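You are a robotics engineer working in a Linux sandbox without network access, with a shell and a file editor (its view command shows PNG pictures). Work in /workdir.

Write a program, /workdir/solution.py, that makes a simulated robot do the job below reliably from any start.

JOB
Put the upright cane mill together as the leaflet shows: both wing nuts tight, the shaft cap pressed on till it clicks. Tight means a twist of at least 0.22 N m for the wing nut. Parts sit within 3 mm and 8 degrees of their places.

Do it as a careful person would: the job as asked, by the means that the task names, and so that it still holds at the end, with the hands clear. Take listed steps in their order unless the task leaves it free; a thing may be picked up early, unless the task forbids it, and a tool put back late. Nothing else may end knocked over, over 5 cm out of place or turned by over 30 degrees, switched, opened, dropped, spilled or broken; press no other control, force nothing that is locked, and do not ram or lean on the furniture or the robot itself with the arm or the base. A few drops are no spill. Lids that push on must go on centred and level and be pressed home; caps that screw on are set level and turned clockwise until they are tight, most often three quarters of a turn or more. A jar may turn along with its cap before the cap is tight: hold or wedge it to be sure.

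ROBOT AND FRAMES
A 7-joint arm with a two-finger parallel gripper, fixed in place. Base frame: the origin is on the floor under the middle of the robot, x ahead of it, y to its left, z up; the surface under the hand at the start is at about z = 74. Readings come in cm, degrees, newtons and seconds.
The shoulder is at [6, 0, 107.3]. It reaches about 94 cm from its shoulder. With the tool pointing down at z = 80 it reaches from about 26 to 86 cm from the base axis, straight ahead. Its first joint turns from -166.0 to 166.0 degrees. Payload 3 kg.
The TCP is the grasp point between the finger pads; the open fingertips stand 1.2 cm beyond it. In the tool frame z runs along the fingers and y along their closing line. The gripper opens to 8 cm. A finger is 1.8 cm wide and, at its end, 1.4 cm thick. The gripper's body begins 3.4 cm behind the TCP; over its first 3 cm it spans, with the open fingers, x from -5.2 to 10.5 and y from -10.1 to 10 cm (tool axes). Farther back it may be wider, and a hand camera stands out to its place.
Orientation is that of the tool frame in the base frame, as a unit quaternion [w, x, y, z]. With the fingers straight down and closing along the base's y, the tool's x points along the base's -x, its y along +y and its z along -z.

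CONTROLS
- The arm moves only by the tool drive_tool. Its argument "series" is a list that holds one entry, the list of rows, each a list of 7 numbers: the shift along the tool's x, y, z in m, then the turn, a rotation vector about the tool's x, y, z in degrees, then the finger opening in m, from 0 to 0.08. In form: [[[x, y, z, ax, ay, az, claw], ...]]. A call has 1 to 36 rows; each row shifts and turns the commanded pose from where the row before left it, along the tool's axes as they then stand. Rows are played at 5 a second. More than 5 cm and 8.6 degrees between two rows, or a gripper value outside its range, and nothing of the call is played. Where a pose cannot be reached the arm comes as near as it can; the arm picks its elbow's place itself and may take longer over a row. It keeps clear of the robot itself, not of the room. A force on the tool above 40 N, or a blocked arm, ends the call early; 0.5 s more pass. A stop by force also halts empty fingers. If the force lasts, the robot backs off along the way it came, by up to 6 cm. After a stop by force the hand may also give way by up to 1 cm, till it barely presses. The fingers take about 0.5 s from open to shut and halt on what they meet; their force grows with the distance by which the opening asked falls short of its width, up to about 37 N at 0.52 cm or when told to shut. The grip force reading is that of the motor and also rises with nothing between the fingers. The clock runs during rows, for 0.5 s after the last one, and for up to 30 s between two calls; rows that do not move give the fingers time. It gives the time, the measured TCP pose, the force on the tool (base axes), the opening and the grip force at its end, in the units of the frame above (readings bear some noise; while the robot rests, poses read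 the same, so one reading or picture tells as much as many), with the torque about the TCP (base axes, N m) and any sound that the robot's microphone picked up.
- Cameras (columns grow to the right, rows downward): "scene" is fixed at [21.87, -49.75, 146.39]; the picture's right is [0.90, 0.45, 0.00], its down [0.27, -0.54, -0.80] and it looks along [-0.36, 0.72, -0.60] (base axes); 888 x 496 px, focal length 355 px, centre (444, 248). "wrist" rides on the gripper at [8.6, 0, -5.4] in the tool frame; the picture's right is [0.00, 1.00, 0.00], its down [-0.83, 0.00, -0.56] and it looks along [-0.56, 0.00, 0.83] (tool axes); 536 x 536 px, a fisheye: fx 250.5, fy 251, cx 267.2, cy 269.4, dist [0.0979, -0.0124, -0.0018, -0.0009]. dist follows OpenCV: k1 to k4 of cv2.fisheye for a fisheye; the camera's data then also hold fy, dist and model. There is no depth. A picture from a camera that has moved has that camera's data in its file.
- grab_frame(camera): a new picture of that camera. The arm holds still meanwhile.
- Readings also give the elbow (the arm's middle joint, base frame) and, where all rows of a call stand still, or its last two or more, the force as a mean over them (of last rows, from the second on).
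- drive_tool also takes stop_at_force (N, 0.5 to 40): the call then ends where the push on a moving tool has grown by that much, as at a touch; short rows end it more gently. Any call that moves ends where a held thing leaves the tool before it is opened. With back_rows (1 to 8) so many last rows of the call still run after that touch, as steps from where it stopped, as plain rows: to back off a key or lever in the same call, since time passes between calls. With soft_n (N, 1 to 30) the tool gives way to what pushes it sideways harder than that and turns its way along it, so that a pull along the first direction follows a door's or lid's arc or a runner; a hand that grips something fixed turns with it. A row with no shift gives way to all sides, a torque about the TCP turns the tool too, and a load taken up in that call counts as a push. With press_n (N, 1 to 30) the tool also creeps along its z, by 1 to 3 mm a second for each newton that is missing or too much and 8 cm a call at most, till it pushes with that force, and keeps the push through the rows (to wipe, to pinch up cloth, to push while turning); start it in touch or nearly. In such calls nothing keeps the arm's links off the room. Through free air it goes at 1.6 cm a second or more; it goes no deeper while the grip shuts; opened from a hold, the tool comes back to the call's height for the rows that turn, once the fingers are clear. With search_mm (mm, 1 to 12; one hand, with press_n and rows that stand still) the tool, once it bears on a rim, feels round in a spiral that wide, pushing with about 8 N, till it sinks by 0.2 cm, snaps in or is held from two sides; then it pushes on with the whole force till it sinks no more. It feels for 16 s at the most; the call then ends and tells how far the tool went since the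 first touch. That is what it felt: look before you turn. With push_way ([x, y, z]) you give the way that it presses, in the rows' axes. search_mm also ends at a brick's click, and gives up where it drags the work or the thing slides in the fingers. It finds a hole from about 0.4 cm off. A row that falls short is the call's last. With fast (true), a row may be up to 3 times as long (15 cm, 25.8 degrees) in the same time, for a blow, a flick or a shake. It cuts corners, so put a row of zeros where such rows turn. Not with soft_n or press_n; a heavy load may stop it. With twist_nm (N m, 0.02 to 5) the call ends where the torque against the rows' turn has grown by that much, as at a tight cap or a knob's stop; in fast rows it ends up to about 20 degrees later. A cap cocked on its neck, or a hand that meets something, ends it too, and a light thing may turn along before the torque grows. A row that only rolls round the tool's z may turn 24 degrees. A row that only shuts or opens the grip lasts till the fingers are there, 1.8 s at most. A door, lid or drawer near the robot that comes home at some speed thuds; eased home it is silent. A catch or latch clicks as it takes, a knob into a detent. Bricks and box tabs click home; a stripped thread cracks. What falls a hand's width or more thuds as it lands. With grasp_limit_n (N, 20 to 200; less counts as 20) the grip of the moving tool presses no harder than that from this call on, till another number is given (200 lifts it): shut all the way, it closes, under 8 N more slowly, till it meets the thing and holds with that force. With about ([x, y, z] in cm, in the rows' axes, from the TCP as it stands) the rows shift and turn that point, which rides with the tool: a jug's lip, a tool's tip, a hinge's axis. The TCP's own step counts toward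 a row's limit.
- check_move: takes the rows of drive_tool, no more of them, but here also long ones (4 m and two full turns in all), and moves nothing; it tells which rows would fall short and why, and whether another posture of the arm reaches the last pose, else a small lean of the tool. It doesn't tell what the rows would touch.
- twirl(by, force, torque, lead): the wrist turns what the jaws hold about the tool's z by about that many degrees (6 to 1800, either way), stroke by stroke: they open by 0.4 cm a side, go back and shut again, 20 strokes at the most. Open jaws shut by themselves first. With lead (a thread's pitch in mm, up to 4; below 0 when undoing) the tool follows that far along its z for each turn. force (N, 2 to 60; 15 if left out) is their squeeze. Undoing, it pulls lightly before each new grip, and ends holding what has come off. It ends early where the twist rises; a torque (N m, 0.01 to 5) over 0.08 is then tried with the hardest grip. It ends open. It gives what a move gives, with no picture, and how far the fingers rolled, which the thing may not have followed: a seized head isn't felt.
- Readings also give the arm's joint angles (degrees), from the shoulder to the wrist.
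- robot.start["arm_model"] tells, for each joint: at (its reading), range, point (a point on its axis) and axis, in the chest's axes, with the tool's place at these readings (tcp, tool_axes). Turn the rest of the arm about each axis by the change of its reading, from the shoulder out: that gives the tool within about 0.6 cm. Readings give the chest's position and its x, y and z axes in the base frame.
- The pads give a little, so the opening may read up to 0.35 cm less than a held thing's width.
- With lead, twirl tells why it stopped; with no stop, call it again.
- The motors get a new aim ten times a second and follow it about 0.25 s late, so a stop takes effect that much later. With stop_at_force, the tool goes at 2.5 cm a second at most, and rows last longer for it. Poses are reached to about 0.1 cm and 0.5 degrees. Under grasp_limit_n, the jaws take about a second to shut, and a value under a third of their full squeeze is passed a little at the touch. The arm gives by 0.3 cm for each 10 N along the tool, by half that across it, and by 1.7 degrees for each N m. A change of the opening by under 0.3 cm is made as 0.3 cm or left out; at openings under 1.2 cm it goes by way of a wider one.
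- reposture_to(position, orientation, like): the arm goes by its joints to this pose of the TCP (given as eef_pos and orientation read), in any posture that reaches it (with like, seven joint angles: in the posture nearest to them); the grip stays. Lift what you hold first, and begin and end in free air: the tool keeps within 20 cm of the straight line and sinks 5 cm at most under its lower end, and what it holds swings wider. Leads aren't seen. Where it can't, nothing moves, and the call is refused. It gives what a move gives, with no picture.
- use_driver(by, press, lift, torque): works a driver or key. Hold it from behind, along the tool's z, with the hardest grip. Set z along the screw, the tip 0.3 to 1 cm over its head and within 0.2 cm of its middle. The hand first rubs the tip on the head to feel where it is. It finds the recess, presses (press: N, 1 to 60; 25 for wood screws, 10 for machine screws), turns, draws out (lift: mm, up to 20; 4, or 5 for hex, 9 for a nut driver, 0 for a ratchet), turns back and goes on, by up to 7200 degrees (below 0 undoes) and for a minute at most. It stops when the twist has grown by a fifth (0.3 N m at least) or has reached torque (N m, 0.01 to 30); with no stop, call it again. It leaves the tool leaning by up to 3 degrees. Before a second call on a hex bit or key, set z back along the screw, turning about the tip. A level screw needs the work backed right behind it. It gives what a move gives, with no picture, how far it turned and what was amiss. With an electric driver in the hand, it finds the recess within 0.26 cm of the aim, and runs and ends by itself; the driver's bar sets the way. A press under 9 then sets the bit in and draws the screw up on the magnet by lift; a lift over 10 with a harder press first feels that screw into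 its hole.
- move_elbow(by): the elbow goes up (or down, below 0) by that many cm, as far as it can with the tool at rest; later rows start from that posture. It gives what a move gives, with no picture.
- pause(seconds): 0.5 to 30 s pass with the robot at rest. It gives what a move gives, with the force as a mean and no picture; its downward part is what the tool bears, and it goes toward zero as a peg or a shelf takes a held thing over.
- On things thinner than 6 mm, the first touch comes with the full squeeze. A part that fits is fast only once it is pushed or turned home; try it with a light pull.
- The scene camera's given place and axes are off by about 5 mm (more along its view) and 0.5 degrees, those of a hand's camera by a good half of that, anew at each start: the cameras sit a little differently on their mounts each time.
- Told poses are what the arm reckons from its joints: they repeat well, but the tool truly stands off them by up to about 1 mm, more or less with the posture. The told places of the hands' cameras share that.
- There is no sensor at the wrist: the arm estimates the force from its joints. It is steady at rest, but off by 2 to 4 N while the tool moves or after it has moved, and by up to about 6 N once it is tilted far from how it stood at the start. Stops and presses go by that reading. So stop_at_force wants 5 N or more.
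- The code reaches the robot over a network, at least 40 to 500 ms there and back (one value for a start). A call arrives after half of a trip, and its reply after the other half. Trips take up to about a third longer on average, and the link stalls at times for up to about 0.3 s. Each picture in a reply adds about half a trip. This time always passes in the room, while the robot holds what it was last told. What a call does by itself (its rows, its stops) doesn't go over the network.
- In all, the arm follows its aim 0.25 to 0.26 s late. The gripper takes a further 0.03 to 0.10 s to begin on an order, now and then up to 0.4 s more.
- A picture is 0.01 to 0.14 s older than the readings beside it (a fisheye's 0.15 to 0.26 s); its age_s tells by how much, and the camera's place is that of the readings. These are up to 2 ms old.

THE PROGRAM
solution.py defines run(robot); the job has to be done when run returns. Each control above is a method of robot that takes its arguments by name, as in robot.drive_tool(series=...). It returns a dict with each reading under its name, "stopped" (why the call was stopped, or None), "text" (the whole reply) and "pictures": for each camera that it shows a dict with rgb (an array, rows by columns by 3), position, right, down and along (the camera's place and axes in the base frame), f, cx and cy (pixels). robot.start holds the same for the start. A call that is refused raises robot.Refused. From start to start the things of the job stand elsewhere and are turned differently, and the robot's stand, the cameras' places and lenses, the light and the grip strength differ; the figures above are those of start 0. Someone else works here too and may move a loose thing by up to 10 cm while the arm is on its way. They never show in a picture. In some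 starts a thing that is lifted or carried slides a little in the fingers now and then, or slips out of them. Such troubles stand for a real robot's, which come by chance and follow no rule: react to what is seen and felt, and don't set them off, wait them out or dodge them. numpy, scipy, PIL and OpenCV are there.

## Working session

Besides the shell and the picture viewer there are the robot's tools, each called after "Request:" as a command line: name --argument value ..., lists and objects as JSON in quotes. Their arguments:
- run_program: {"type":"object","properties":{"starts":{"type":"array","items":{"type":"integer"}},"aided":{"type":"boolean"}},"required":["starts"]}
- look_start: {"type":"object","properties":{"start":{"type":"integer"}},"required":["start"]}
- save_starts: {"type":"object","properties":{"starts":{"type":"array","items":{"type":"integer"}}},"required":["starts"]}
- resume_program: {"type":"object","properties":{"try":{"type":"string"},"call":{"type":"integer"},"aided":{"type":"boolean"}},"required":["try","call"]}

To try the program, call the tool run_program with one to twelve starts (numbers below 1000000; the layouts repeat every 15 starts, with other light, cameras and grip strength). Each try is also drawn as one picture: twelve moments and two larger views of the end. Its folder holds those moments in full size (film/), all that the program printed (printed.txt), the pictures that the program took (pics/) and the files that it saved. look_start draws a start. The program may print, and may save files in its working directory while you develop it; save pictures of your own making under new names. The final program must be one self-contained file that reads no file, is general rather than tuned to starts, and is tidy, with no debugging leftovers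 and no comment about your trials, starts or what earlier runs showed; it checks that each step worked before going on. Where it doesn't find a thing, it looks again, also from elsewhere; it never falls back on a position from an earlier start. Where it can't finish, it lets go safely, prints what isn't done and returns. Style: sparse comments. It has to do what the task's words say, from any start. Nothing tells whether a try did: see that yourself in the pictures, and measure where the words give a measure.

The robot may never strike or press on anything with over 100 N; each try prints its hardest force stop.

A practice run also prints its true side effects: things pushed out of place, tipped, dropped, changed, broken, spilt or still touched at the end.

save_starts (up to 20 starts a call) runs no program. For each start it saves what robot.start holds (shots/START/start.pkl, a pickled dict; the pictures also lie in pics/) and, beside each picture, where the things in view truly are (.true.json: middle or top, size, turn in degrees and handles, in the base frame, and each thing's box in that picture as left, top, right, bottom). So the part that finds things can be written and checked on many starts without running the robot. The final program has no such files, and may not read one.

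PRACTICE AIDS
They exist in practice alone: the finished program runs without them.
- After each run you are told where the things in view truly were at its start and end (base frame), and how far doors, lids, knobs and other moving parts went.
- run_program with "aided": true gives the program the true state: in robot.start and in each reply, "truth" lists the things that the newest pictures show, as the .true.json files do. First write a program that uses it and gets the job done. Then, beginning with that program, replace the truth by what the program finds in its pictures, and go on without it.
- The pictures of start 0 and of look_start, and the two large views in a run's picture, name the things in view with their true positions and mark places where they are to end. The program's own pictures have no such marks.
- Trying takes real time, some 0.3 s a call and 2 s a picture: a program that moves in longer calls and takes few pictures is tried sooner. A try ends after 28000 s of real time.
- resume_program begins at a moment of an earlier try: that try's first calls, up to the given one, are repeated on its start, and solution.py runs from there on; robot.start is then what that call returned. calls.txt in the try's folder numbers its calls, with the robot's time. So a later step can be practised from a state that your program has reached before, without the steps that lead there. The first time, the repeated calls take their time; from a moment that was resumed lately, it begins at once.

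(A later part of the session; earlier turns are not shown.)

```bash
cd /workdir && cat src/a_geom.py src/b_shapes.py
```

```text
"""Assembles the upright cane mill. Lengths are in cm, angles in degrees, poses are 4x4 matrices."""
import collections
import contextlib
import copy
import functools
import itertools

import cv2
import numpy as np
from scipy import ndimage
from scipy.spatial import ConvexHull, cKDTree
from scipy.spatial.transform import Rotation

EX, EY, UP = np.eye(3)
TOOL_DOWN = np.diag([-1.0, 1.0, -1.0, 1.0])


# ---------------------------------------------------------------- geometry

def unit(v):
    v = np.asarray(v, float)
    return v / (np.linalg.norm(v, axis=-1, keepdims=True) + 1e-12)


def shift(*xyz):
    T = np.eye(4)
    T[:3, 3] = xyz[0] if len(xyz) == 1 else xyz
    return T


def spin(rotvec, pivot=(0, 0, 0)):
    T = np.eye(4)
    T[:3, :3] = Rotation.from_rotvec(rotvec, degrees=True).as_matrix()
    T[:3, 3] = pivot - T[:3, :3] @ pivot
    return T


def rx(angle):
    return spin(EX * angle)


def ry(angle):
    return spin(EY * angle)


def rz(angle):
    return spin(UP * angle)


def inv(T):
    out = np.eye(4)
    out[:3, :3] = T[:3, :3].T
    out[:3, 3] = -T[:3, :3].T @ T[:3, 3]
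    return out


def apply(T, points):
    return np.asarray(points, float) @ T[:3, :3].T + T[:3, 3]


def apply_all(poses, points):
    return points @ poses[:, :3, :3].transpose(0, 2, 1) + poses[:, None, :3, 3]


def rotvec(T):
    return Rotation.from_matrix(T[:3, :3]).as_rotvec(degrees=True)


def heading(v):
    return float(np.degrees(np.arctan2(v[1], v[0])))


def toward(angle):
    return np.array([np.cos(np.radians(angle)), np.sin(np.radians(angle)), 0.0])


def yaw_of(T):
    return heading(T[:3, 0])


def tilt_of(T):
    return float(np.degrees(np.arccos(np.clip(T[2, 2], -1, 1))))


def wrap(angle, period=360.0):
    return (angle + period / 2) % period - period / 2


def gap(A, B):
    return float(np.linalg.norm(A[:3, 3] - B[:3, 3]))


def flat_gap(A, B):
    return float(np.linalg.norm(A[:2, 3] - B[:2, 3]))


def angle_between(A, B):
    return float(np.degrees(np.arccos(np.clip(((A[:3, :3] * B[:3, :3]).sum() - 1) / 2, -1, 1))))


def between(A, B, t):
    T = A @ spin(rotvec(inv(A) @ B) * t)
    T[:3, 3] = A[:3, 3] * (1 - t) + B[:3, 3] * t
    return T


def raised(T, height):
    return shift(0, 0, height) @ T


def ring(radius, count, z=0.0, phase=0.0):
    a = np.radians(phase) + np.arange(count) * 2 * np.pi / count
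    return np.stack([radius * np.cos(a), radius * np.sin(a), np.full(count, z)], 1)


def cuboid(xs, ys, zs):
    return np.array(list(itertools.product(xs, ys, zs)), float)


class Solid:
    """A convex body."""

    def __init__(self, points):
        hull = ConvexHull(points)
        planes = np.unique(np.round(hull.equations, 4), axis=0)
        self.normals, self.offsets = planes[:, :3], planes[:, 3]
        self.corners, self.faces = hull.points[hull.vertices], hull.points[hull.simplices]
        self.centre = (self.corners.min(0) + self.corners.max(0)) / 2
        self.radius = np.linalg.norm(self.corners - self.centre, axis=1).max()

    def distance(self, points):
        return (points @ self.normals.T + self.offsets).max(-1)


class Shape:
    """A union of convex bodies with the edges that a camera sees on it."""

    def __init__(self, spacing=0.15, grain=0.35):
        self.spacing, self.grain = spacing, grain
        self.solids, self.cones = [], []
        self.edges = np.zeros((0, 4, 3))
        self.tags = np.zeros(0, object)

    def _add(self, points, tangents, one, other, tag):
        new = np.stack(np.broadcast_arrays(points, tangents, one, other), 1)
        self.edges = np.concatenate([self.edges, new])
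        self.tags = np.concatenate([self.tags, [tag] * len(new)])

    def body(self, points):
        self.solids.append(Solid(points))

    def line(self, a, b, one, other=None, tag=''):
        a, b = np.asarray(a, float), np.asarray(b, float)
        n = max(1, round(np.linalg.norm(b - a) / self.spacing))
        t = (np.arange(n)[:, None] + 0.5) / n
        self._add(a + t * (b - a), unit(b - a), one, one if other is None else other, tag)

    def circle(self, radius, z, one=(0, 1), other=(0, 1), at=(0, 0), tag=''):
        """one and other are the (radial, axial) normals of the faces that meet there."""
        out = ring(1.0, max(12, round(2 * np.pi * radius / self.spacing)))
        self._add(out * radius + [*at, z], np.cross(UP, out),
                  out * one[0] + UP * one[1], out * other[0] + UP * other[1], tag)

    def round(self, r0, z0, z1, r1=None, at=(0, 0), rims=(True, True), tag=''):
        r1 = r0 if r1 is None else r1
        self.body(np.vstack([ring(r0, 20, z0), ring(r1, 20, z1)]) + [*at, 0])
        self.cones.append((np.array([*at, 0.0]), r0, z0, r1, z1, tag))
        side = unit([z1 - z0, r0 - r1])
        if rims[0]:
            self.circle(r0, z0, side, (0, -1), at, tag + ' foot')
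        if rims[1]:
            self.circle(r1, z1, side, (0, 1), at, tag + ' top')

    def outline(self, corners, z, up=1, walls=True, T=np.eye(4), tag=''):
        """The edges of a flat face; its corners go counter-clockwise."""
        pts = apply(T, [[x, y, z] for x, y in np.asarray(corners)[:, :2]])
        face = T[:3, 2] * up
        for a, b in zip(pts, np.roll(pts, -1, 0)):
            self.line(a, b, face, unit(np.cross(b - a, T[:3, 2])) if walls else face, tag)

    def prism(self, corners, z0, z1, T=np.eye(4), solid=True, uprights=True, tag=''):
        flat = np.array([[x, y, 0] for x, y in np.asarray(corners)[:, :2]], float)
        if solid:
            self.body(apply(T, np.vstack([flat + UP * z0, flat + UP * z1])))
        self.outline(corners, z0, -1, T=T, tag=tag + ' foot')
        self.outline(corners, z1, 1, T=T, tag=tag + ' top')
        if uprights:
            walls = unit(np.cross(np.roll(flat, -1, 0) - flat, UP)) @ T[:3, :3].T
            for p, one, other in zip(flat, walls, np.roll(walls, 1, 0)):
                self.line(apply(T, p + UP * z0), apply(T, p + UP * z1), one, other, tag + ' side')

    def packed(self):
        """The planes, centres and radii of all the bodies."""
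        most = max(len(solid.offsets) for solid in self.solids)
        return (np.array([np.resize(np.c_[s.normals, s.offsets], (most, 4)) for s in self.solids], np.float32),
                np.array([s.centre for s in self.solids]), np.array([s.radius for s in self.solids]))

    def corners(self):
        return np.vstack([solid.corners for solid in self.solids])

    def hides(self, points, eye):
        hidden = np.zeros(len(points), bool)
        if self.solids:
            planes, centres, radii = self.packed
            rays, away = points - eye, centres - eye
            length, along = (rays * rays).sum(1, keepdims=True), rays @ away.T
            t = np.clip(along / length, 0, 1)
            i, k = np.nonzero((away * away).sum(1) + t * (t * length - 2 * along) < radii ** 2)
            if len(i):
                depth = (planes[k] @ np.c_[points[i], np.ones(len(i))].astype(np.float32)[..., None])[..., 0]
                rate = (planes @ np.float32([*eye, 1]))[k] - depth + 1e-9
                t = -(depth + 0.03) / rate
                hidden[i[np.where(rate > 0, t, 1).min(1) > np.where(rate < 0, t, 0).max(1)]] = True
        return hidden

    def distance(self, points):
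        return np.min([solid.distance(points) for solid in self.solids], 0)

    def points(self):
        """Points all over the surface."""
        points = []
        for face in (face for solid in self.solids for face in solid.faces):
            n = int(np.linalg.norm(face - np.roll(face, 1, 0), axis=1).max() / 0.3) + 1
            i, j = np.nonzero(np.add.outer(np.arange(n + 1), np.arange(n + 1)) <= n)
            points.append(np.stack([i, j, n - i - j], 1) / n @ face)
        points = np.vstack(points)
        points = points[self.distance(points) > -0.05]
        return points[np.unique(np.round(points / self.grain), axis=0, return_index=True)[1]]

    def contour(self, eye):
        """Points, tangents and tags of the edges and silhouettes seen from eye."""
        rays = unit(eye - self.edges[:, 0])
        facing = np.maximum((rays * self.edges[:, 2]).sum(1), (rays * self.edges[:, 3]).sum(1)) > 0.05
        points, tangents, tags = [self.edges[facing, 0]], [self.edges[facing, 1]], [self.tags[facing]]
        for at, r0, z0, r1, z1, tag in self.cones:
            e = eye - at
            cosine = (r0 + (r1 - r0) * (e[2] - z0) / (z1 - z0)) / (np.hypot(e[0], e[1]) + 1e-9)
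            if abs(cosine) < 0.95:
                n = max(1, round((z1 - z0) / self.spacing))
                t = (np.arange(n)[:, None] + 0.5) / n
                for sign in (-1, 1):
                    out = toward(heading(e) + sign * np.degrees(np.arccos(cosine)))
                    a, b = at + out * r0 + UP * z0, at + out * r1 + UP * z1
                    points.append(a + t * (b - a))
                    tangents.append(np.tile(unit(b - a), (n, 1)))
                    tags.append(np.array([tag + ' wall'] * n, object))
        points, tangents, tags = np.vstack(points), np.vstack(tangents), np.concatenate(tags)
        seen = ~self.hides(points, eye)
        return points[seen], tangents[seen], tags[seen]


# ---------------------------------------------------------------- the parts and the hand

TABLE = 74.0
PITCH = 5.1
POST_X = 11.5
TRAY_Z = 3.6
BOSS_Z = 5.6
POST_Z = 14.8
STUD_Z = 17.8
RACK_Z = 2.6
TEETH = 14


def rounded_box(x, y, radius, steps=5):
    return np.vstack([ring(radius, 4 * steps, phase=90 * k)[:steps + 1, :2] + [sx * (x - radius), sy * (y - radius)]
                      for k, (sx, sy) in enumerate([(1, 1), (-1, 1), (-1, -1), (1, -1)])])


def hexagon(flats):
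    return ring(flats / np.sqrt(3), 6, phase=30)


def make_frame():
    """x runs to the right as seen from the spout, which lies on the -y side."""
    s = Shape(0.3, 0.6)
    tray = rounded_box(13.4, 5.0, 2.0)
    for sign in (-1, 1):
        s.body(cuboid((-12, 12), (4.7 * sign, 4.95 * sign), (2, TRAY_Z + 0.75)))
        s.body(cuboid((13.05 * sign, 13.35 * sign), (-3.5, 3.5), (2, TRAY_Z + 0.75)))
        s.body(np.vstack([cuboid((9.8 * sign, 12.6 * sign), (-8.8, 8.8), (0, 0.4)),
                          cuboid((10.2 * sign, 12.2 * sign), (-4.5, 4.5), (2.6,))]))
    s.body(cuboid((-1.4, 1.4), (-9.0, -4.5), (2.2, 4.0)))
    s.body(np.vstack([np.c_[tray, np.full(len(tray), z)] for z in (2.0, TRAY_Z)]))
    s.outline(tray, TRAY_Z + 0.8, tag='tray')
    for x in (-PITCH, 0, PITCH):
        s.round(1.79, TRAY_Z, BOSS_Z, at=(x, 0), rims=(False, True), tag=f'boss{x}')
        s.circle(1.075, BOSS_Z - 0.03, at=(x, 0), tag=f'bore{x}')
    for x in (-POST_X, POST_X):
        s.round(1.3, TRAY_Z, POST_Z, 1.1, at=(x, 0), rims=(False, True), tag=f'post{x}')
        s.round(0.39, POST_Z, STUD_Z - 0.15, at=(x, 0), rims=(False, False), tag=f'stud{x}')
        s.round(0.39, STUD_Z - 0.15, STUD_Z, 0.3, at=(x, 0), rims=(False, True), tag=f'studtip{x}')
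    return s


def make_bush():
    s = Shape()
    s.round(1.0, 0.06, 1.4, rims=(True, False), tag='barrel')
    s.round(1.48, 1.4, 2.18, tag='flange')
    s.circle(0.78, 2.2, tag='bore')
    return s


def make_gear():
    s = Shape()
    tooth = np.array([[2.1, -0.27], [2.5, -0.23], [2.85, -0.07], [2.85, 0.07], [2.5, 0.23], [2.1, 0.27]])
    teeth = [apply(rz(k * 360 / TEETH), np.c_[tooth, np.zeros(6)]) for k in range(TEETH)]
    s.prism(np.vstack(teeth), 0, 1.2, solid=False, uprights=False, tag='teeth')
    s.body(np.vstack([ring(2.12, 20), ring(2.12, 20, 1.2)]))
    for t in teeth:
        s.body(np.vstack([t, t + UP * 1.2]))
    s.round(1.35, 1.2, 2.2, rims=(False, True), tag='hub')
    s.outline(hexagon(1.7), 2.2, walls=False, tag='hex')
    return s


def make_roller(long):
    s = Shape(0.2)
    s.round(0.69, 0.1, 2.0, rims=(False, False), tag='stub')
    s.round(2.43, 2.05, 7.83, tag='drum')
    s.prism(hexagon(1.55), 7.85, 9.8, tag='hex')
    if long:
        s.round(0.69, 9.8, 12.4, rims=(False, True), tag='journal')
        s.prism(hexagon(1.1), 12.5, 15.5, tag='drive')
        s.round(0.4, 15.5, 17.05, rims=(False, False), tag='tip')
        s.round(0.4, 17.05, 17.2, 0.27, rims=(False, True), tag='tipend')
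    else:
        s.round(0.69, 9.8, 12.9, rims=(False, False), tag='journal')
        s.round(0.69, 12.9, 13.1, 0.53, rims=(False, True), tag='tipend')
    return s


def make_plate():
    s = Shape(0.3)
    s.prism(rounded_box(13.5, 2.32, 2.1), 0, 1.4, uprights=False, tag='plate')
    for z, up in ((0, -1), (1.4, 1)):
        for x, radius in ((-POST_X, 0.47), (-PITCH, 1.09), (0, 1.09), (PITCH, 1.09), (POST_X, 0.47)):
            s.circle(radius, z, (0, up), (0, up), (x, 0), f'hole{x}')
    return s


def make_nut():
    s = Shape(0.12)
    s.round(0.95, 0, 1.3, 0.73, tag='body')
    s.circle(0.48, 0, (0, -1), (0, -1), tag='bore')
    wing = np.array([[0.85, 0.3], [1.33, 0.38], [2.18, 1.5], [2.15, 2.05], [1.85, 2.38], [1.3, 2.3], [0.68, 1.25]])
    for turn in (0, 180):
        s.prism(wing, -0.17, 0.17, rz(turn) @ rx(90), uprights=False, tag='wing')
    return s


def make_cap():
    s = Shape()
    s.round(1.1, 0.03, 1.2, rims=(True, False), tag='side')
    s.round(1.1, 1.2, 1.45, 1.16, rims=(False, False), tag='bead')
    s.round(1.16, 1.45, 1.92, 0.92, rims=(False, True), tag='crown')
    return s


def make_crank():
    """The hub's foot is the origin; the arm runs along x."""
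    s = Shape(0.25)
    s.round(1.28, 0, 3.35, tag='hub')
    s.outline(hexagon(1.12), 3.38, walls=False, tag='hex')
    s.prism([(0.5, -0.87), (15.4, -0.87), (15.4, 0.87), (0.5, 0.87)], 2.45, 3.35, uprights=False, tag='arm')
    s.round(1.2, 4.6, 8.6, at=(14.75, 0), rims=(False, False), tag='handle')
    s.body(np.vstack([ring(0.8, 12, 3.35), ring(1.15, 12, 4.6), ring(1.15, 12, 8.6), ring(0.9, 12, 9.6)]) + [14.75, 0, 0])
    return s


def make_rack():
    s = Shape(0.5, 0.8)
    s.prism([(-12, -10), (12, -10), (12, 10), (-12, 10)], 0, RACK_Z, uprights=False, tag='board')
    s.body(cuboid((3.2, 5.4), (-8.4, -3.0), (RACK_Z, 5.0)))
    for x in (-8, 0, 8):
        s.circle(0.8, RACK_Z, at=(x, 5), tag='hole')
    return s


def make_leaflet():
    s = Shape(0.8, 1.0)
    card = [(-21, 0), (21, 0), (21, 30), (-21, 30)]
    s.outline(card, 0, walls=False, T=rx(62), tag='card')
    s.body(np.vstack([apply(rx(62), np.c_[card, np.zeros(4)]), cuboid((-21, 21), (15,), (0,))]))
    return s


def make_finger():
    """The finger on the +y side, its pad's face at y = 0."""
    s = Shape()
    s.body(cuboid((-0.92, 0.92), (0, 1.5), (-0.62, 1.22)))
    s.body(np.vstack([cuboid((-0.92, 0.92), (0.75, 1.6), (-0.55,)), cuboid((-1.08, 1.08), (1.6, 2.7), (-2.5,))]))
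    s.body(cuboid((-1.08, 1.08), (0.9, 2.7), (-4.0, -2.5)))
    return s


def make_pad_marks():
    """The edges of the two pads with the fingers wide open."""
    s = Shape(0.06)
    for flip in (1, -1):
        for a, b, face in (((0.87, 0.15, 0.9), (0.87, 0.75, 0.9), EX), ((0.87, 0.93, -0.4), (0.87, 0.93, 0.75), EX),
                           ((0.87, 1.45, -0.4), (0.87, 1.45, 0.75), EX), ((-0.83, 0.15, -0.58), (-0.83, 0.65, -0.58), EX),
                           ((-0.65, 0.8, -0.58), (0.65, 0.8, -0.58), -UP)):
            s.line(*(np.array([a, b]) + 4 * EY) * [1, flip, 1], face)
    return s


def make_palm():
    s = Shape()
    s.body(np.vstack([cuboid((-1.6, 1.6), (-9.6, 9.6), (-3.6,)), cuboid((-2.2, 2.2), (-10.3, 10.3), (-4.8,)),
                      cuboid((-2.7, 2.7), (-10.3, 10.3), (-11.0,))]))
    return s


def make_hand():
    """All that is fixed to the tool, apart from the fingers."""
    s = make_palm()
    s.body(cuboid((-5.25, -2.5), (-1.7, 1.7), (-8.6, -4.7)))
    s.body(apply(shift(9.2, 0, -6.9) @ ry(-34), cuboid((-1.35, 1.35), (-1.35, 1.35), (-1.3, 1.3))))
    s.body(np.vstack([cuboid((2.5,), (-0.6, 0.6), (-10.5, -9.0)), cuboid((8.5,), (-0.6, 0.6), (-8.2, -6.6))]))
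    s.body(cuboid((-4.2, 4.2), (-10.3, 10.8), (-16.5, -11.5)))
    s.body(np.vstack([ring(5.0, 8, -11.0), ring(5.5, 8, -27.0)]))
    return s


HAND = make_hand()
FRAME, FINGER, PAD_MARKS, PALM = make_frame(), make_finger(), make_pad_marks(), make_palm()
SHAPES = {'bush': make_bush(), 'gear': make_gear(), 'short': make_roller(False), 'long': make_roller(True),
          'plate': make_plate(), 'nut': make_nut(), 'cap': make_cap(), 'crank': make_crank(),
          'frame': FRAME, 'rack': make_rack(), 'leaflet': make_leaflet()}


def finger_poses(tool, opening):
    return [tool @ rz(turn) @ shift(0, opening / 2, 0) for turn in (0, 180)]
```

```bash
cd /workdir && cat src/e_arm.py src/f_plan.py
```

```text
# ---------------------------------------------------------------- the arm

class Trouble(Exception):
    """A step did not go as planned."""


class Kinematics:
    """Works on whole batches of joint angles or poses."""

    def __init__(self, start):
        model, chest = start['arm_model'], np.array(start['chest position'])
        self.home, self.limits = np.array(model['at']), np.array(model['range'])
        self.points, self.axes = np.array(model['point']) + chest, unit(model['axis'])
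        self.tool = shift(model['tcp'] + chest)
        self.tool[:3, :3] = Rotation.from_matrix(np.transpose(model['tool_axes'])).as_matrix()
        self.shoulder = self.points[0]

    def forward(self, joints):
        """Tool poses, and the points and axes of the joints."""
        T = np.tile(np.eye(4), (len(joints), 1, 1))
        points, axes = [], []
        for point, axis, angles in zip(self.points, self.axes, (joints - self.home).T):
            points.append(T[:, :3, :3] @ point + T[:, :3, 3])
            axes.append(T[:, :3, :3] @ axis)
            step = np.tile(np.eye(4), (len(joints), 1, 1))
            step[:, :3, :3] = Rotation.from_rotvec(angles[:, None] * axis, degrees=True).as_matrix()
            step[:, :3, 3] = point - step[:, :3, :3] @ point
            T = T @ step
        return T @ self.tool, np.stack(points, 1), np.stack(axes, 1)

    def inverse(self, poses, seed=None):
        """Joint angles for the poses, and how awkward each is (inf: out of reach)."""
        poses = np.asarray(poses)
        if seed is None:
            away = poses[:, :2, 3] - self.shoulder[:2]
            azimuth = np.degrees(np.arctan2(away[:, 1], away[:, 0]))
            upright = poses[:, :3, 1] - poses[:, 2:3, 1] * (poses[:, :3, 2] - UP) / (poses[:, 2:3, 2] - 1.0001)
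            yaw = np.degrees(np.arctan2(-upright[:, 0], upright[:, 1]))
            joints = np.tile([0.0, 30, 0, 95, 0, 55, 0], (len(poses), 1))
            joints[:, 0], joints[:, 6] = azimuth, wrap(azimuth - yaw + 45) - 45
        else:
            joints = np.array(np.broadcast_to(seed, (len(poses), 7)), float)
        low, high = self.limits.T + [[4], [-4]]
        low[3] = 30
        for k in range(45):
            T, points, axes = self.forward(joints)
            turn = Rotation.from_matrix(poses[:, :3, :3] @ T[:, :3, :3].transpose(0, 2, 1)).as_rotvec()
            error = np.hstack([poses[:, :3, 3] - T[:, :3, 3], 25 * turn])
            J = np.concatenate([np.cross(axes, T[:, None, :3, 3] - points), 25 * axes], 2).transpose(0, 2, 1)
            ease = np.zeros_like(joints)
            if k < 35:
                ease[:, 2] = -0.1 * joints[:, 2]
                ease += 0.3 * (np.clip(joints, low + 15, high - 15) - joints)
            ease = np.radians(ease)
            rest = error - (J @ ease[..., None])[..., 0]
            gram = J @ J.transpose(0, 2, 1) + 4 * np.eye(6)
            step = np.degrees(ease + (J.transpose(0, 2, 1) @ np.linalg.solve(gram, rest[..., None]))[..., 0])
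            step /= np.maximum(1, np.abs(step).max(1, keepdims=True) / 12)
            joints = np.clip(joints + step, low, high)
        room = np.minimum(joints - low, high - joints)
        strain = (np.clip(1 - room / 20, 0, 1) ** 2).sum(1) * 2 + np.clip(1 - joints[:, 5] / 20, 0, 2)
        strain += 0.3 * (joints[:, 2] / 45) ** 2 + np.clip(np.abs(joints[:, 4]) / 25 - 3.2, 0, 2)
        return joints, np.where(np.linalg.norm(error, axis=1) < 0.15, strain, np.inf)

    def solve(self, poses):
        """Like inverse, but tries other wrist postures where the first one is awkward."""
        joints, strain = self.inverse(poses)
        for twist in (-80, 80, -145, 145):
            again = np.flatnonzero((strain > 1) & (poses[:, 2, 2] > -0.8))
            if len(again):
                seed = np.tile([0.0, 30, 0, 110, twist, 65, 0], (len(again), 1))
                wrist = poses[again, :2, 3] - 20 * poses[again, :2, 2] - self.shoulder[:2]
                seed[:, 0] = np.degrees(np.arctan2(wrist[:, 1], wrist[:, 0]))
                roll = (np.linalg.inv(self.forward(seed)[0]) @ poses[again])
                seed[:, 6] = wrap(np.degrees(np.arctan2(roll[:, 1, 0] - roll[:, 0, 1], roll[:, 0, 0] + roll[:, 1, 1])) + 45) - 45
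                other, cost = self.inverse(poses[again], seed)
                better = cost < strain[again]
                joints[again[better]], strain[again[better]] = other[better], cost[better]
        return joints, strain

    def links(self, joints):
        """Centres of balls that hold the wrist and the forearm."""
        _, (points,), (axes,) = self.forward(joints[None])
        places = [(0, -2.5), (0, 2.5), (0, 7.5), (0.15, 0), (0.15, 7), (0.3, 5.5), (0.45, 2), (0.6, 0)]
        return points[4] + np.array(places) @ [points[3] - points[4], axes[5]]


def eased(count):
    t = np.arange(1, count + 1) / count
    return t if count < 3 else 0.5 * t + 0.25 * (1 - np.cos(np.pi * t))


class Arm:
    def __init__(self, robot, start):
        self.robot, self.kin, self.heard = robot, Kinematics(start), ''
        self.read(start)
        self.claw = self.opening
        self.mounts = [inv(self.tool) @ camera_pose(start['pictures']['wrist'])]
        self.told_mount = self.mount = self.mounts[0]
        self.tone = None

    def read(self, reply):
        w, x, y, z = reply['orientation']
        self.tool = shift(reply['eef_pos'])
        self.tool[:3, :3] = Rotation.from_quat([x, y, z, w]).as_matrix()
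        self.joints, self.opening = np.array(reply['joint angles']), reply['grip_width']
        self.force, self.torque = np.array(reply['contact_force']), np.array(reply['torque'])
        self.stopped, self.text = reply['stopped'], reply['text']
        self.heard += ''.join(line for line in self.text.split('\n') if line.startswith('heard'))

    def look(self):
        picture = self.robot.grab_frame(camera='wrist')['pictures']['wrist']
        self.mounts.append(inv(self.tool) @ camera_pose(picture))
        return View(picture, self, self.opening)

    def average_mount(self):
        """Takes the noise of the pose readings out of the camera's told place on the tool."""
        mean = shift(np.mean([T[:3, 3] for T in self.mounts], 0))
        mean[:3, :3] = Rotation.from_matrix([T[:3, :3] for T in self.mounts]).mean().as_matrix()
        self.told_mount = self.mount = mean

    def play(self, poses, claw=None, **options):
        """Drives through the poses and tells whether it got to the end."""
        self.claw = float(np.clip(self.claw if claw is None else claw, 0, 8))
        rows = []
        for A, B in zip([self.tool, *poses], poses):
            step = inv(A) @ B
            rows.append([*map(float, np.round([*step[:3, 3] / 100, *rotvec(step)], 7)), self.claw / 100])
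        for i in range(0, len(rows), 36):
            try:
                self.read(self.robot.drive_tool(series=[rows[i:i + 36]], **options))
            except self.robot.Refused as refusal:
                raise Trouble(f'a move was refused: {refusal}')
            if self.stopped:
                return False
        return True

    @staticmethod
    def segment(A, B, stride=4.0, swing=8.0):
        rows = max(gap(A, B) / stride, angle_between(A, B) / swing)
        return [between(A, B, t) for t in eased(int(rows * 1.35) + 1)]

    def line(self, T, stride=4.0, swing=8.0, rest=0, **options):
        return self.play(self.segment(self.tool, T, stride, swing) + [T] * rest, **options)

    def follow(self, path, stride=3.6, swing=7.0, rest=1, **options):
        """Drives along the poses at an even pace, gently at both ends."""
        path = [*path, path[-1]]
        steps = [max(gap(A, B) / stride, angle_between(A, B) / swing, 1e-3)
                 for A, B in zip(path, path[1:])]
        marks = np.concatenate([[0], np.cumsum(steps)])
        count = int(marks[-1]) + 3
        pace = np.minimum(1, (np.minimum(np.arange(count), np.arange(count)[::-1]) + 1) / 3)
        poses = []
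        for at in np.cumsum(pace) / pace.sum() * marks[-1]:
            k = min(np.searchsorted(marks, at, 'right') - 1, len(steps) - 1)
            poses.append(between(path[k], path[k + 1], (at - marks[k]) / steps[k]))
        return self.play(poses + [path[-1]] * rest, **options)

    def settle(self, T, within=0.035, tries=4):
        """Small corrections against the friction of the joints."""
        for k in range(tries):
            turn = angle_between(self.tool, T)
            if flat_gap(self.tool, T) < within and gap(self.tool, T) < 3 * within and turn < 0.8:
                break
            goal = between(self.tool, T, 1.0 if k == 0 or gap(self.tool, T) > 0.3 else 0.7)
            if turn < 0.5:
                goal[:3, :3] = self.tool[:3, :3]
            if not self.line(goal, 1.5):
                return False
        return gap(self.tool, T) < 0.3

    def raise_elbow(self):
        try:
            self.read(self.robot.move_elbow(by=30))
        except self.robot.Refused as refusal:
            raise Trouble(f'a move was refused: {refusal}')

    def grip(self, opening, **options):
        self.play([self.tool], opening, **options)

    def roll(self, angle, **options):
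        count = int(abs(angle) / 20) + 1
        return self.play([self.tool @ rz(angle * (k + 1) / count) for k in range(count)], **options)


# ---------------------------------------------------------------- planning

LINK_RADIUS = 6.3  # with about 1.5 to spare


class Solids:
    """Distances from many points to several convex bodies at once."""

    def __init__(self, shape):
        self.planes = np.vstack([np.c_[s.normals, s.offsets] for s in shape.solids]).astype(np.float32)
        self.ends = np.cumsum([0] + [len(s.offsets) for s in shape.solids])
        self.corners = np.vstack([s.corners for s in shape.solids])

    def distance(self, points):
        if not len(points):
            return np.inf
        d = self.planes[:, :3] @ points.T.astype(np.float32) + self.planes[:, 3:]
        return float(min(d[a:b].max(0).min() for a, b in zip(self.ends, self.ends[1:])))


HAND_SOLIDS, FINGER_SOLIDS = Solids(HAND), Solids(FINGER)


class Obstacles:
    def __init__(self, things, table):
        self.table = table
        self.points = np.vstack([np.zeros((0, 3))] + [apply(T, shape.points) for shape, T in things])

    def near(self, T, radius=38.0):
        out = Obstacles([], self.table)
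        out.points = self.points[np.linalg.norm(self.points[:, :2] - T[:2, 3], axis=1) < radius]
        return out

    def room(self, tool, opening, solid=False):
        """Clearances of the hand's body and of the fingers; solid counts the gap between the fingers as filled."""
        local = apply(inv(tool), self.points)
        local = local[(np.abs(local - [2.5, 0, -12]) < [12, 15, 18]).all(1)]
        body = min(HAND_SOLIDS.distance(local), apply(tool, HAND_SOLIDS.corners)[:, 2].min() - self.table)
        local[:, 1] = np.maximum(np.abs(local[:, 1]) - opening / 2, 1.2 if solid else -9)
        fingers = FINGER_SOLIDS.distance(local[(np.abs(local - [0, 1, -1]) < [4, 5, 6]).all(1)])
        tips = min(apply(T, FINGER_SOLIDS.corners)[:, 2].min() for T in finger_poses(tool, opening)) - self.table
        return body, fingers if tips > 0.25 else min(fingers, 3 * tips - 0.1)

    def room_for_links(self, centres):
        room = centres[:, 2].min() - self.table
        if len(self.points):
            room = min(room, np.linalg.norm(self.points[::3, None] - centres, axis=2).min())
        return room - LINK_RADIUS

    def gap_to(self, shape, T):
        local = apply(inv(T), self.points)
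        local = local[((local > shape.points.min(0) - 3) & (local < shape.points.max(0) + 3)).all(1)]
        return shape.distance(local).min() if len(local) else 3.0

    def room_for_part(self, shape, T):
        return min(self.gap_to(shape, T), apply(T, shape.points)[:, 2].min() - self.table)


def tightness(body, fingers):
    if body < 0.25 or fingers < 0.08:
        return np.inf
    return 3 * max(0.0, 1 - body / 1.5) ** 2 + 1.5 * max(0.0, 1 - fingers / 0.6) ** 2


class Stances:
    """Rates tool poses that are come at from straight above; equal poses are rated once."""

    def __init__(self, kin, obstacles, poses, openings, spare=0.0):
        self.kin, self.obstacles, self.spare = kin, obstacles, spare
        keys = np.c_[np.round(np.reshape(poses, (len(poses), -1)), 2) + 0.0, openings]
        _, first, self.index = np.unique(keys, axis=0, return_index=True, return_inverse=True)
        self.poses, self.openings = np.array(poses)[first], np.array(openings)[first]
        self.angles, self.bounds = kin.solve(self.poses)
        self.rated = np.zeros(len(first), bool)

    @property
    def costs(self):
        """Exact for the rated poses, at most that for the others."""
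        return self.bounds[self.index]

    def joints(self, i):
        return self.angles[self.index[i]]

    def rate(self, i):
        """Tells whether there was anything new to work out."""
        k = self.index[i]
        if self.rated[k]:
            return False
        self.rated[k] = True
        near = self.obstacles.near(self.poses[k])
        links = near.room_for_links(self.kin.links(self.angles[k]))
        if -1.2 < links < 0.3:
            self.bounds[k], links = self.bounds[k] + 18 - 8 * links, 0.3
        room, height = np.array([links, np.inf]), 0.0
        while height < 20 and np.isfinite(tightness(*room)):
            here = np.subtract(near.room(raised(self.poses[k], height), self.openings[k]), self.spare)
            room, height = np.minimum(room, here), height + np.clip(here.min() - 0.3, 1.1, 4)
        self.bounds[k] += tightness(*room)
        return True


def cheapest(costs, *legs):
    """The index of the cheapest choice and its cost; a leg is (stances, the stance of each choice)."""
    while True:
        total = costs + sum(stances.costs[which] for stances, which in legs)
        i = int(np.argmin(total))
        if not np.isfinite(total[i]) or not any(stances.rate(which[i]) for stances, which in legs):
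            return i, total[i]


def handiest(costs, stances, count):
    """The indices of the few cheapest stances."""
    costs, found = costs.astype(float), []
    while len(found) < count and np.isfinite((choice := cheapest(costs, (stances, np.arange(len(costs)))))[1]):
        found.append(choice[0])
        costs[choice[0]] = np.inf
    return found


def ladder(kin, T, joints, top):
    """Poses and joints straight up from T, drawn in toward the shoulder where the reach runs out."""
    inward = unit((kin.shoulder - T[:3, 3]) * [1, 1, 0])
    rises, pulls = np.arange(3.0, max(top - T[2, 3], 4), 3.0), (0, 0.7, 1.5, 3, 5, 8, 12)
    poses = [shift(UP * rise + inward * pull) @ T for rise in rises for pull in pulls]
    angles, strain = kin.inverse(poses, joints)
    if np.isinf(strain[:len(pulls)]).all():
        angles, strain = kin.solve(np.array(poses))
    rungs, least = [(T, joints)], 0
    for k in range(len(rises)):
        fine = [i for i in range(least, len(pulls)) if np.isfinite(strain[k * len(pulls) + i])]
        if not fine:
            break
        least = fine[0]
        rungs.append((poses[k * len(pulls) + least], angles[k * len(pulls) + least]))
    return rungs


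def route(kin, obstacles, start, goal, opening, load=None, margin=2.5):
    """Tool poses that lead up, across and down again; start and goal are (pose, joints)."""
    up, down = (ladder(kin, *end, obstacles.table + 56) for end in (start, goal))
    best = (-np.inf, None)
    for height in np.arange(max(start[0][2, 3], goal[0][2, 3]), obstacles.table + 58, 3.0):
        a, b = ([rung for rung in rungs if rung[0][2, 3] < height + 1.5] for rungs in (up, down))
        count = int(max(gap(a[-1][0], b[-1][0]) / 2.5, np.abs(a[-1][1] - b[-1][1]).max() / 6)) + 2
        joints = np.linspace(a[-1][1], b[-1][1], count)
        across = kin.forward(joints)[0]
        room = np.inf
        for T, q in zip(across, joints):
            near = obstacles.near(T)
            room = min(room, *near.room(T, opening, True), near.room_for_links(kin.links(q)) + 1.5)
            if load:
                room = min(room, near.room_for_part(load[0], T @ load[1]))
            if room <= best[0]:
                break
        if room > best[0]:
            best = (room, [rung[0] for rung in a] + list(across[1:-1]) + [rung[0] for rung in b[::-1]])
        if room >= margin:
            break
    if best[0] < 0.5:
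        raise Trouble('no free way for the hand')
    return best[1]
```

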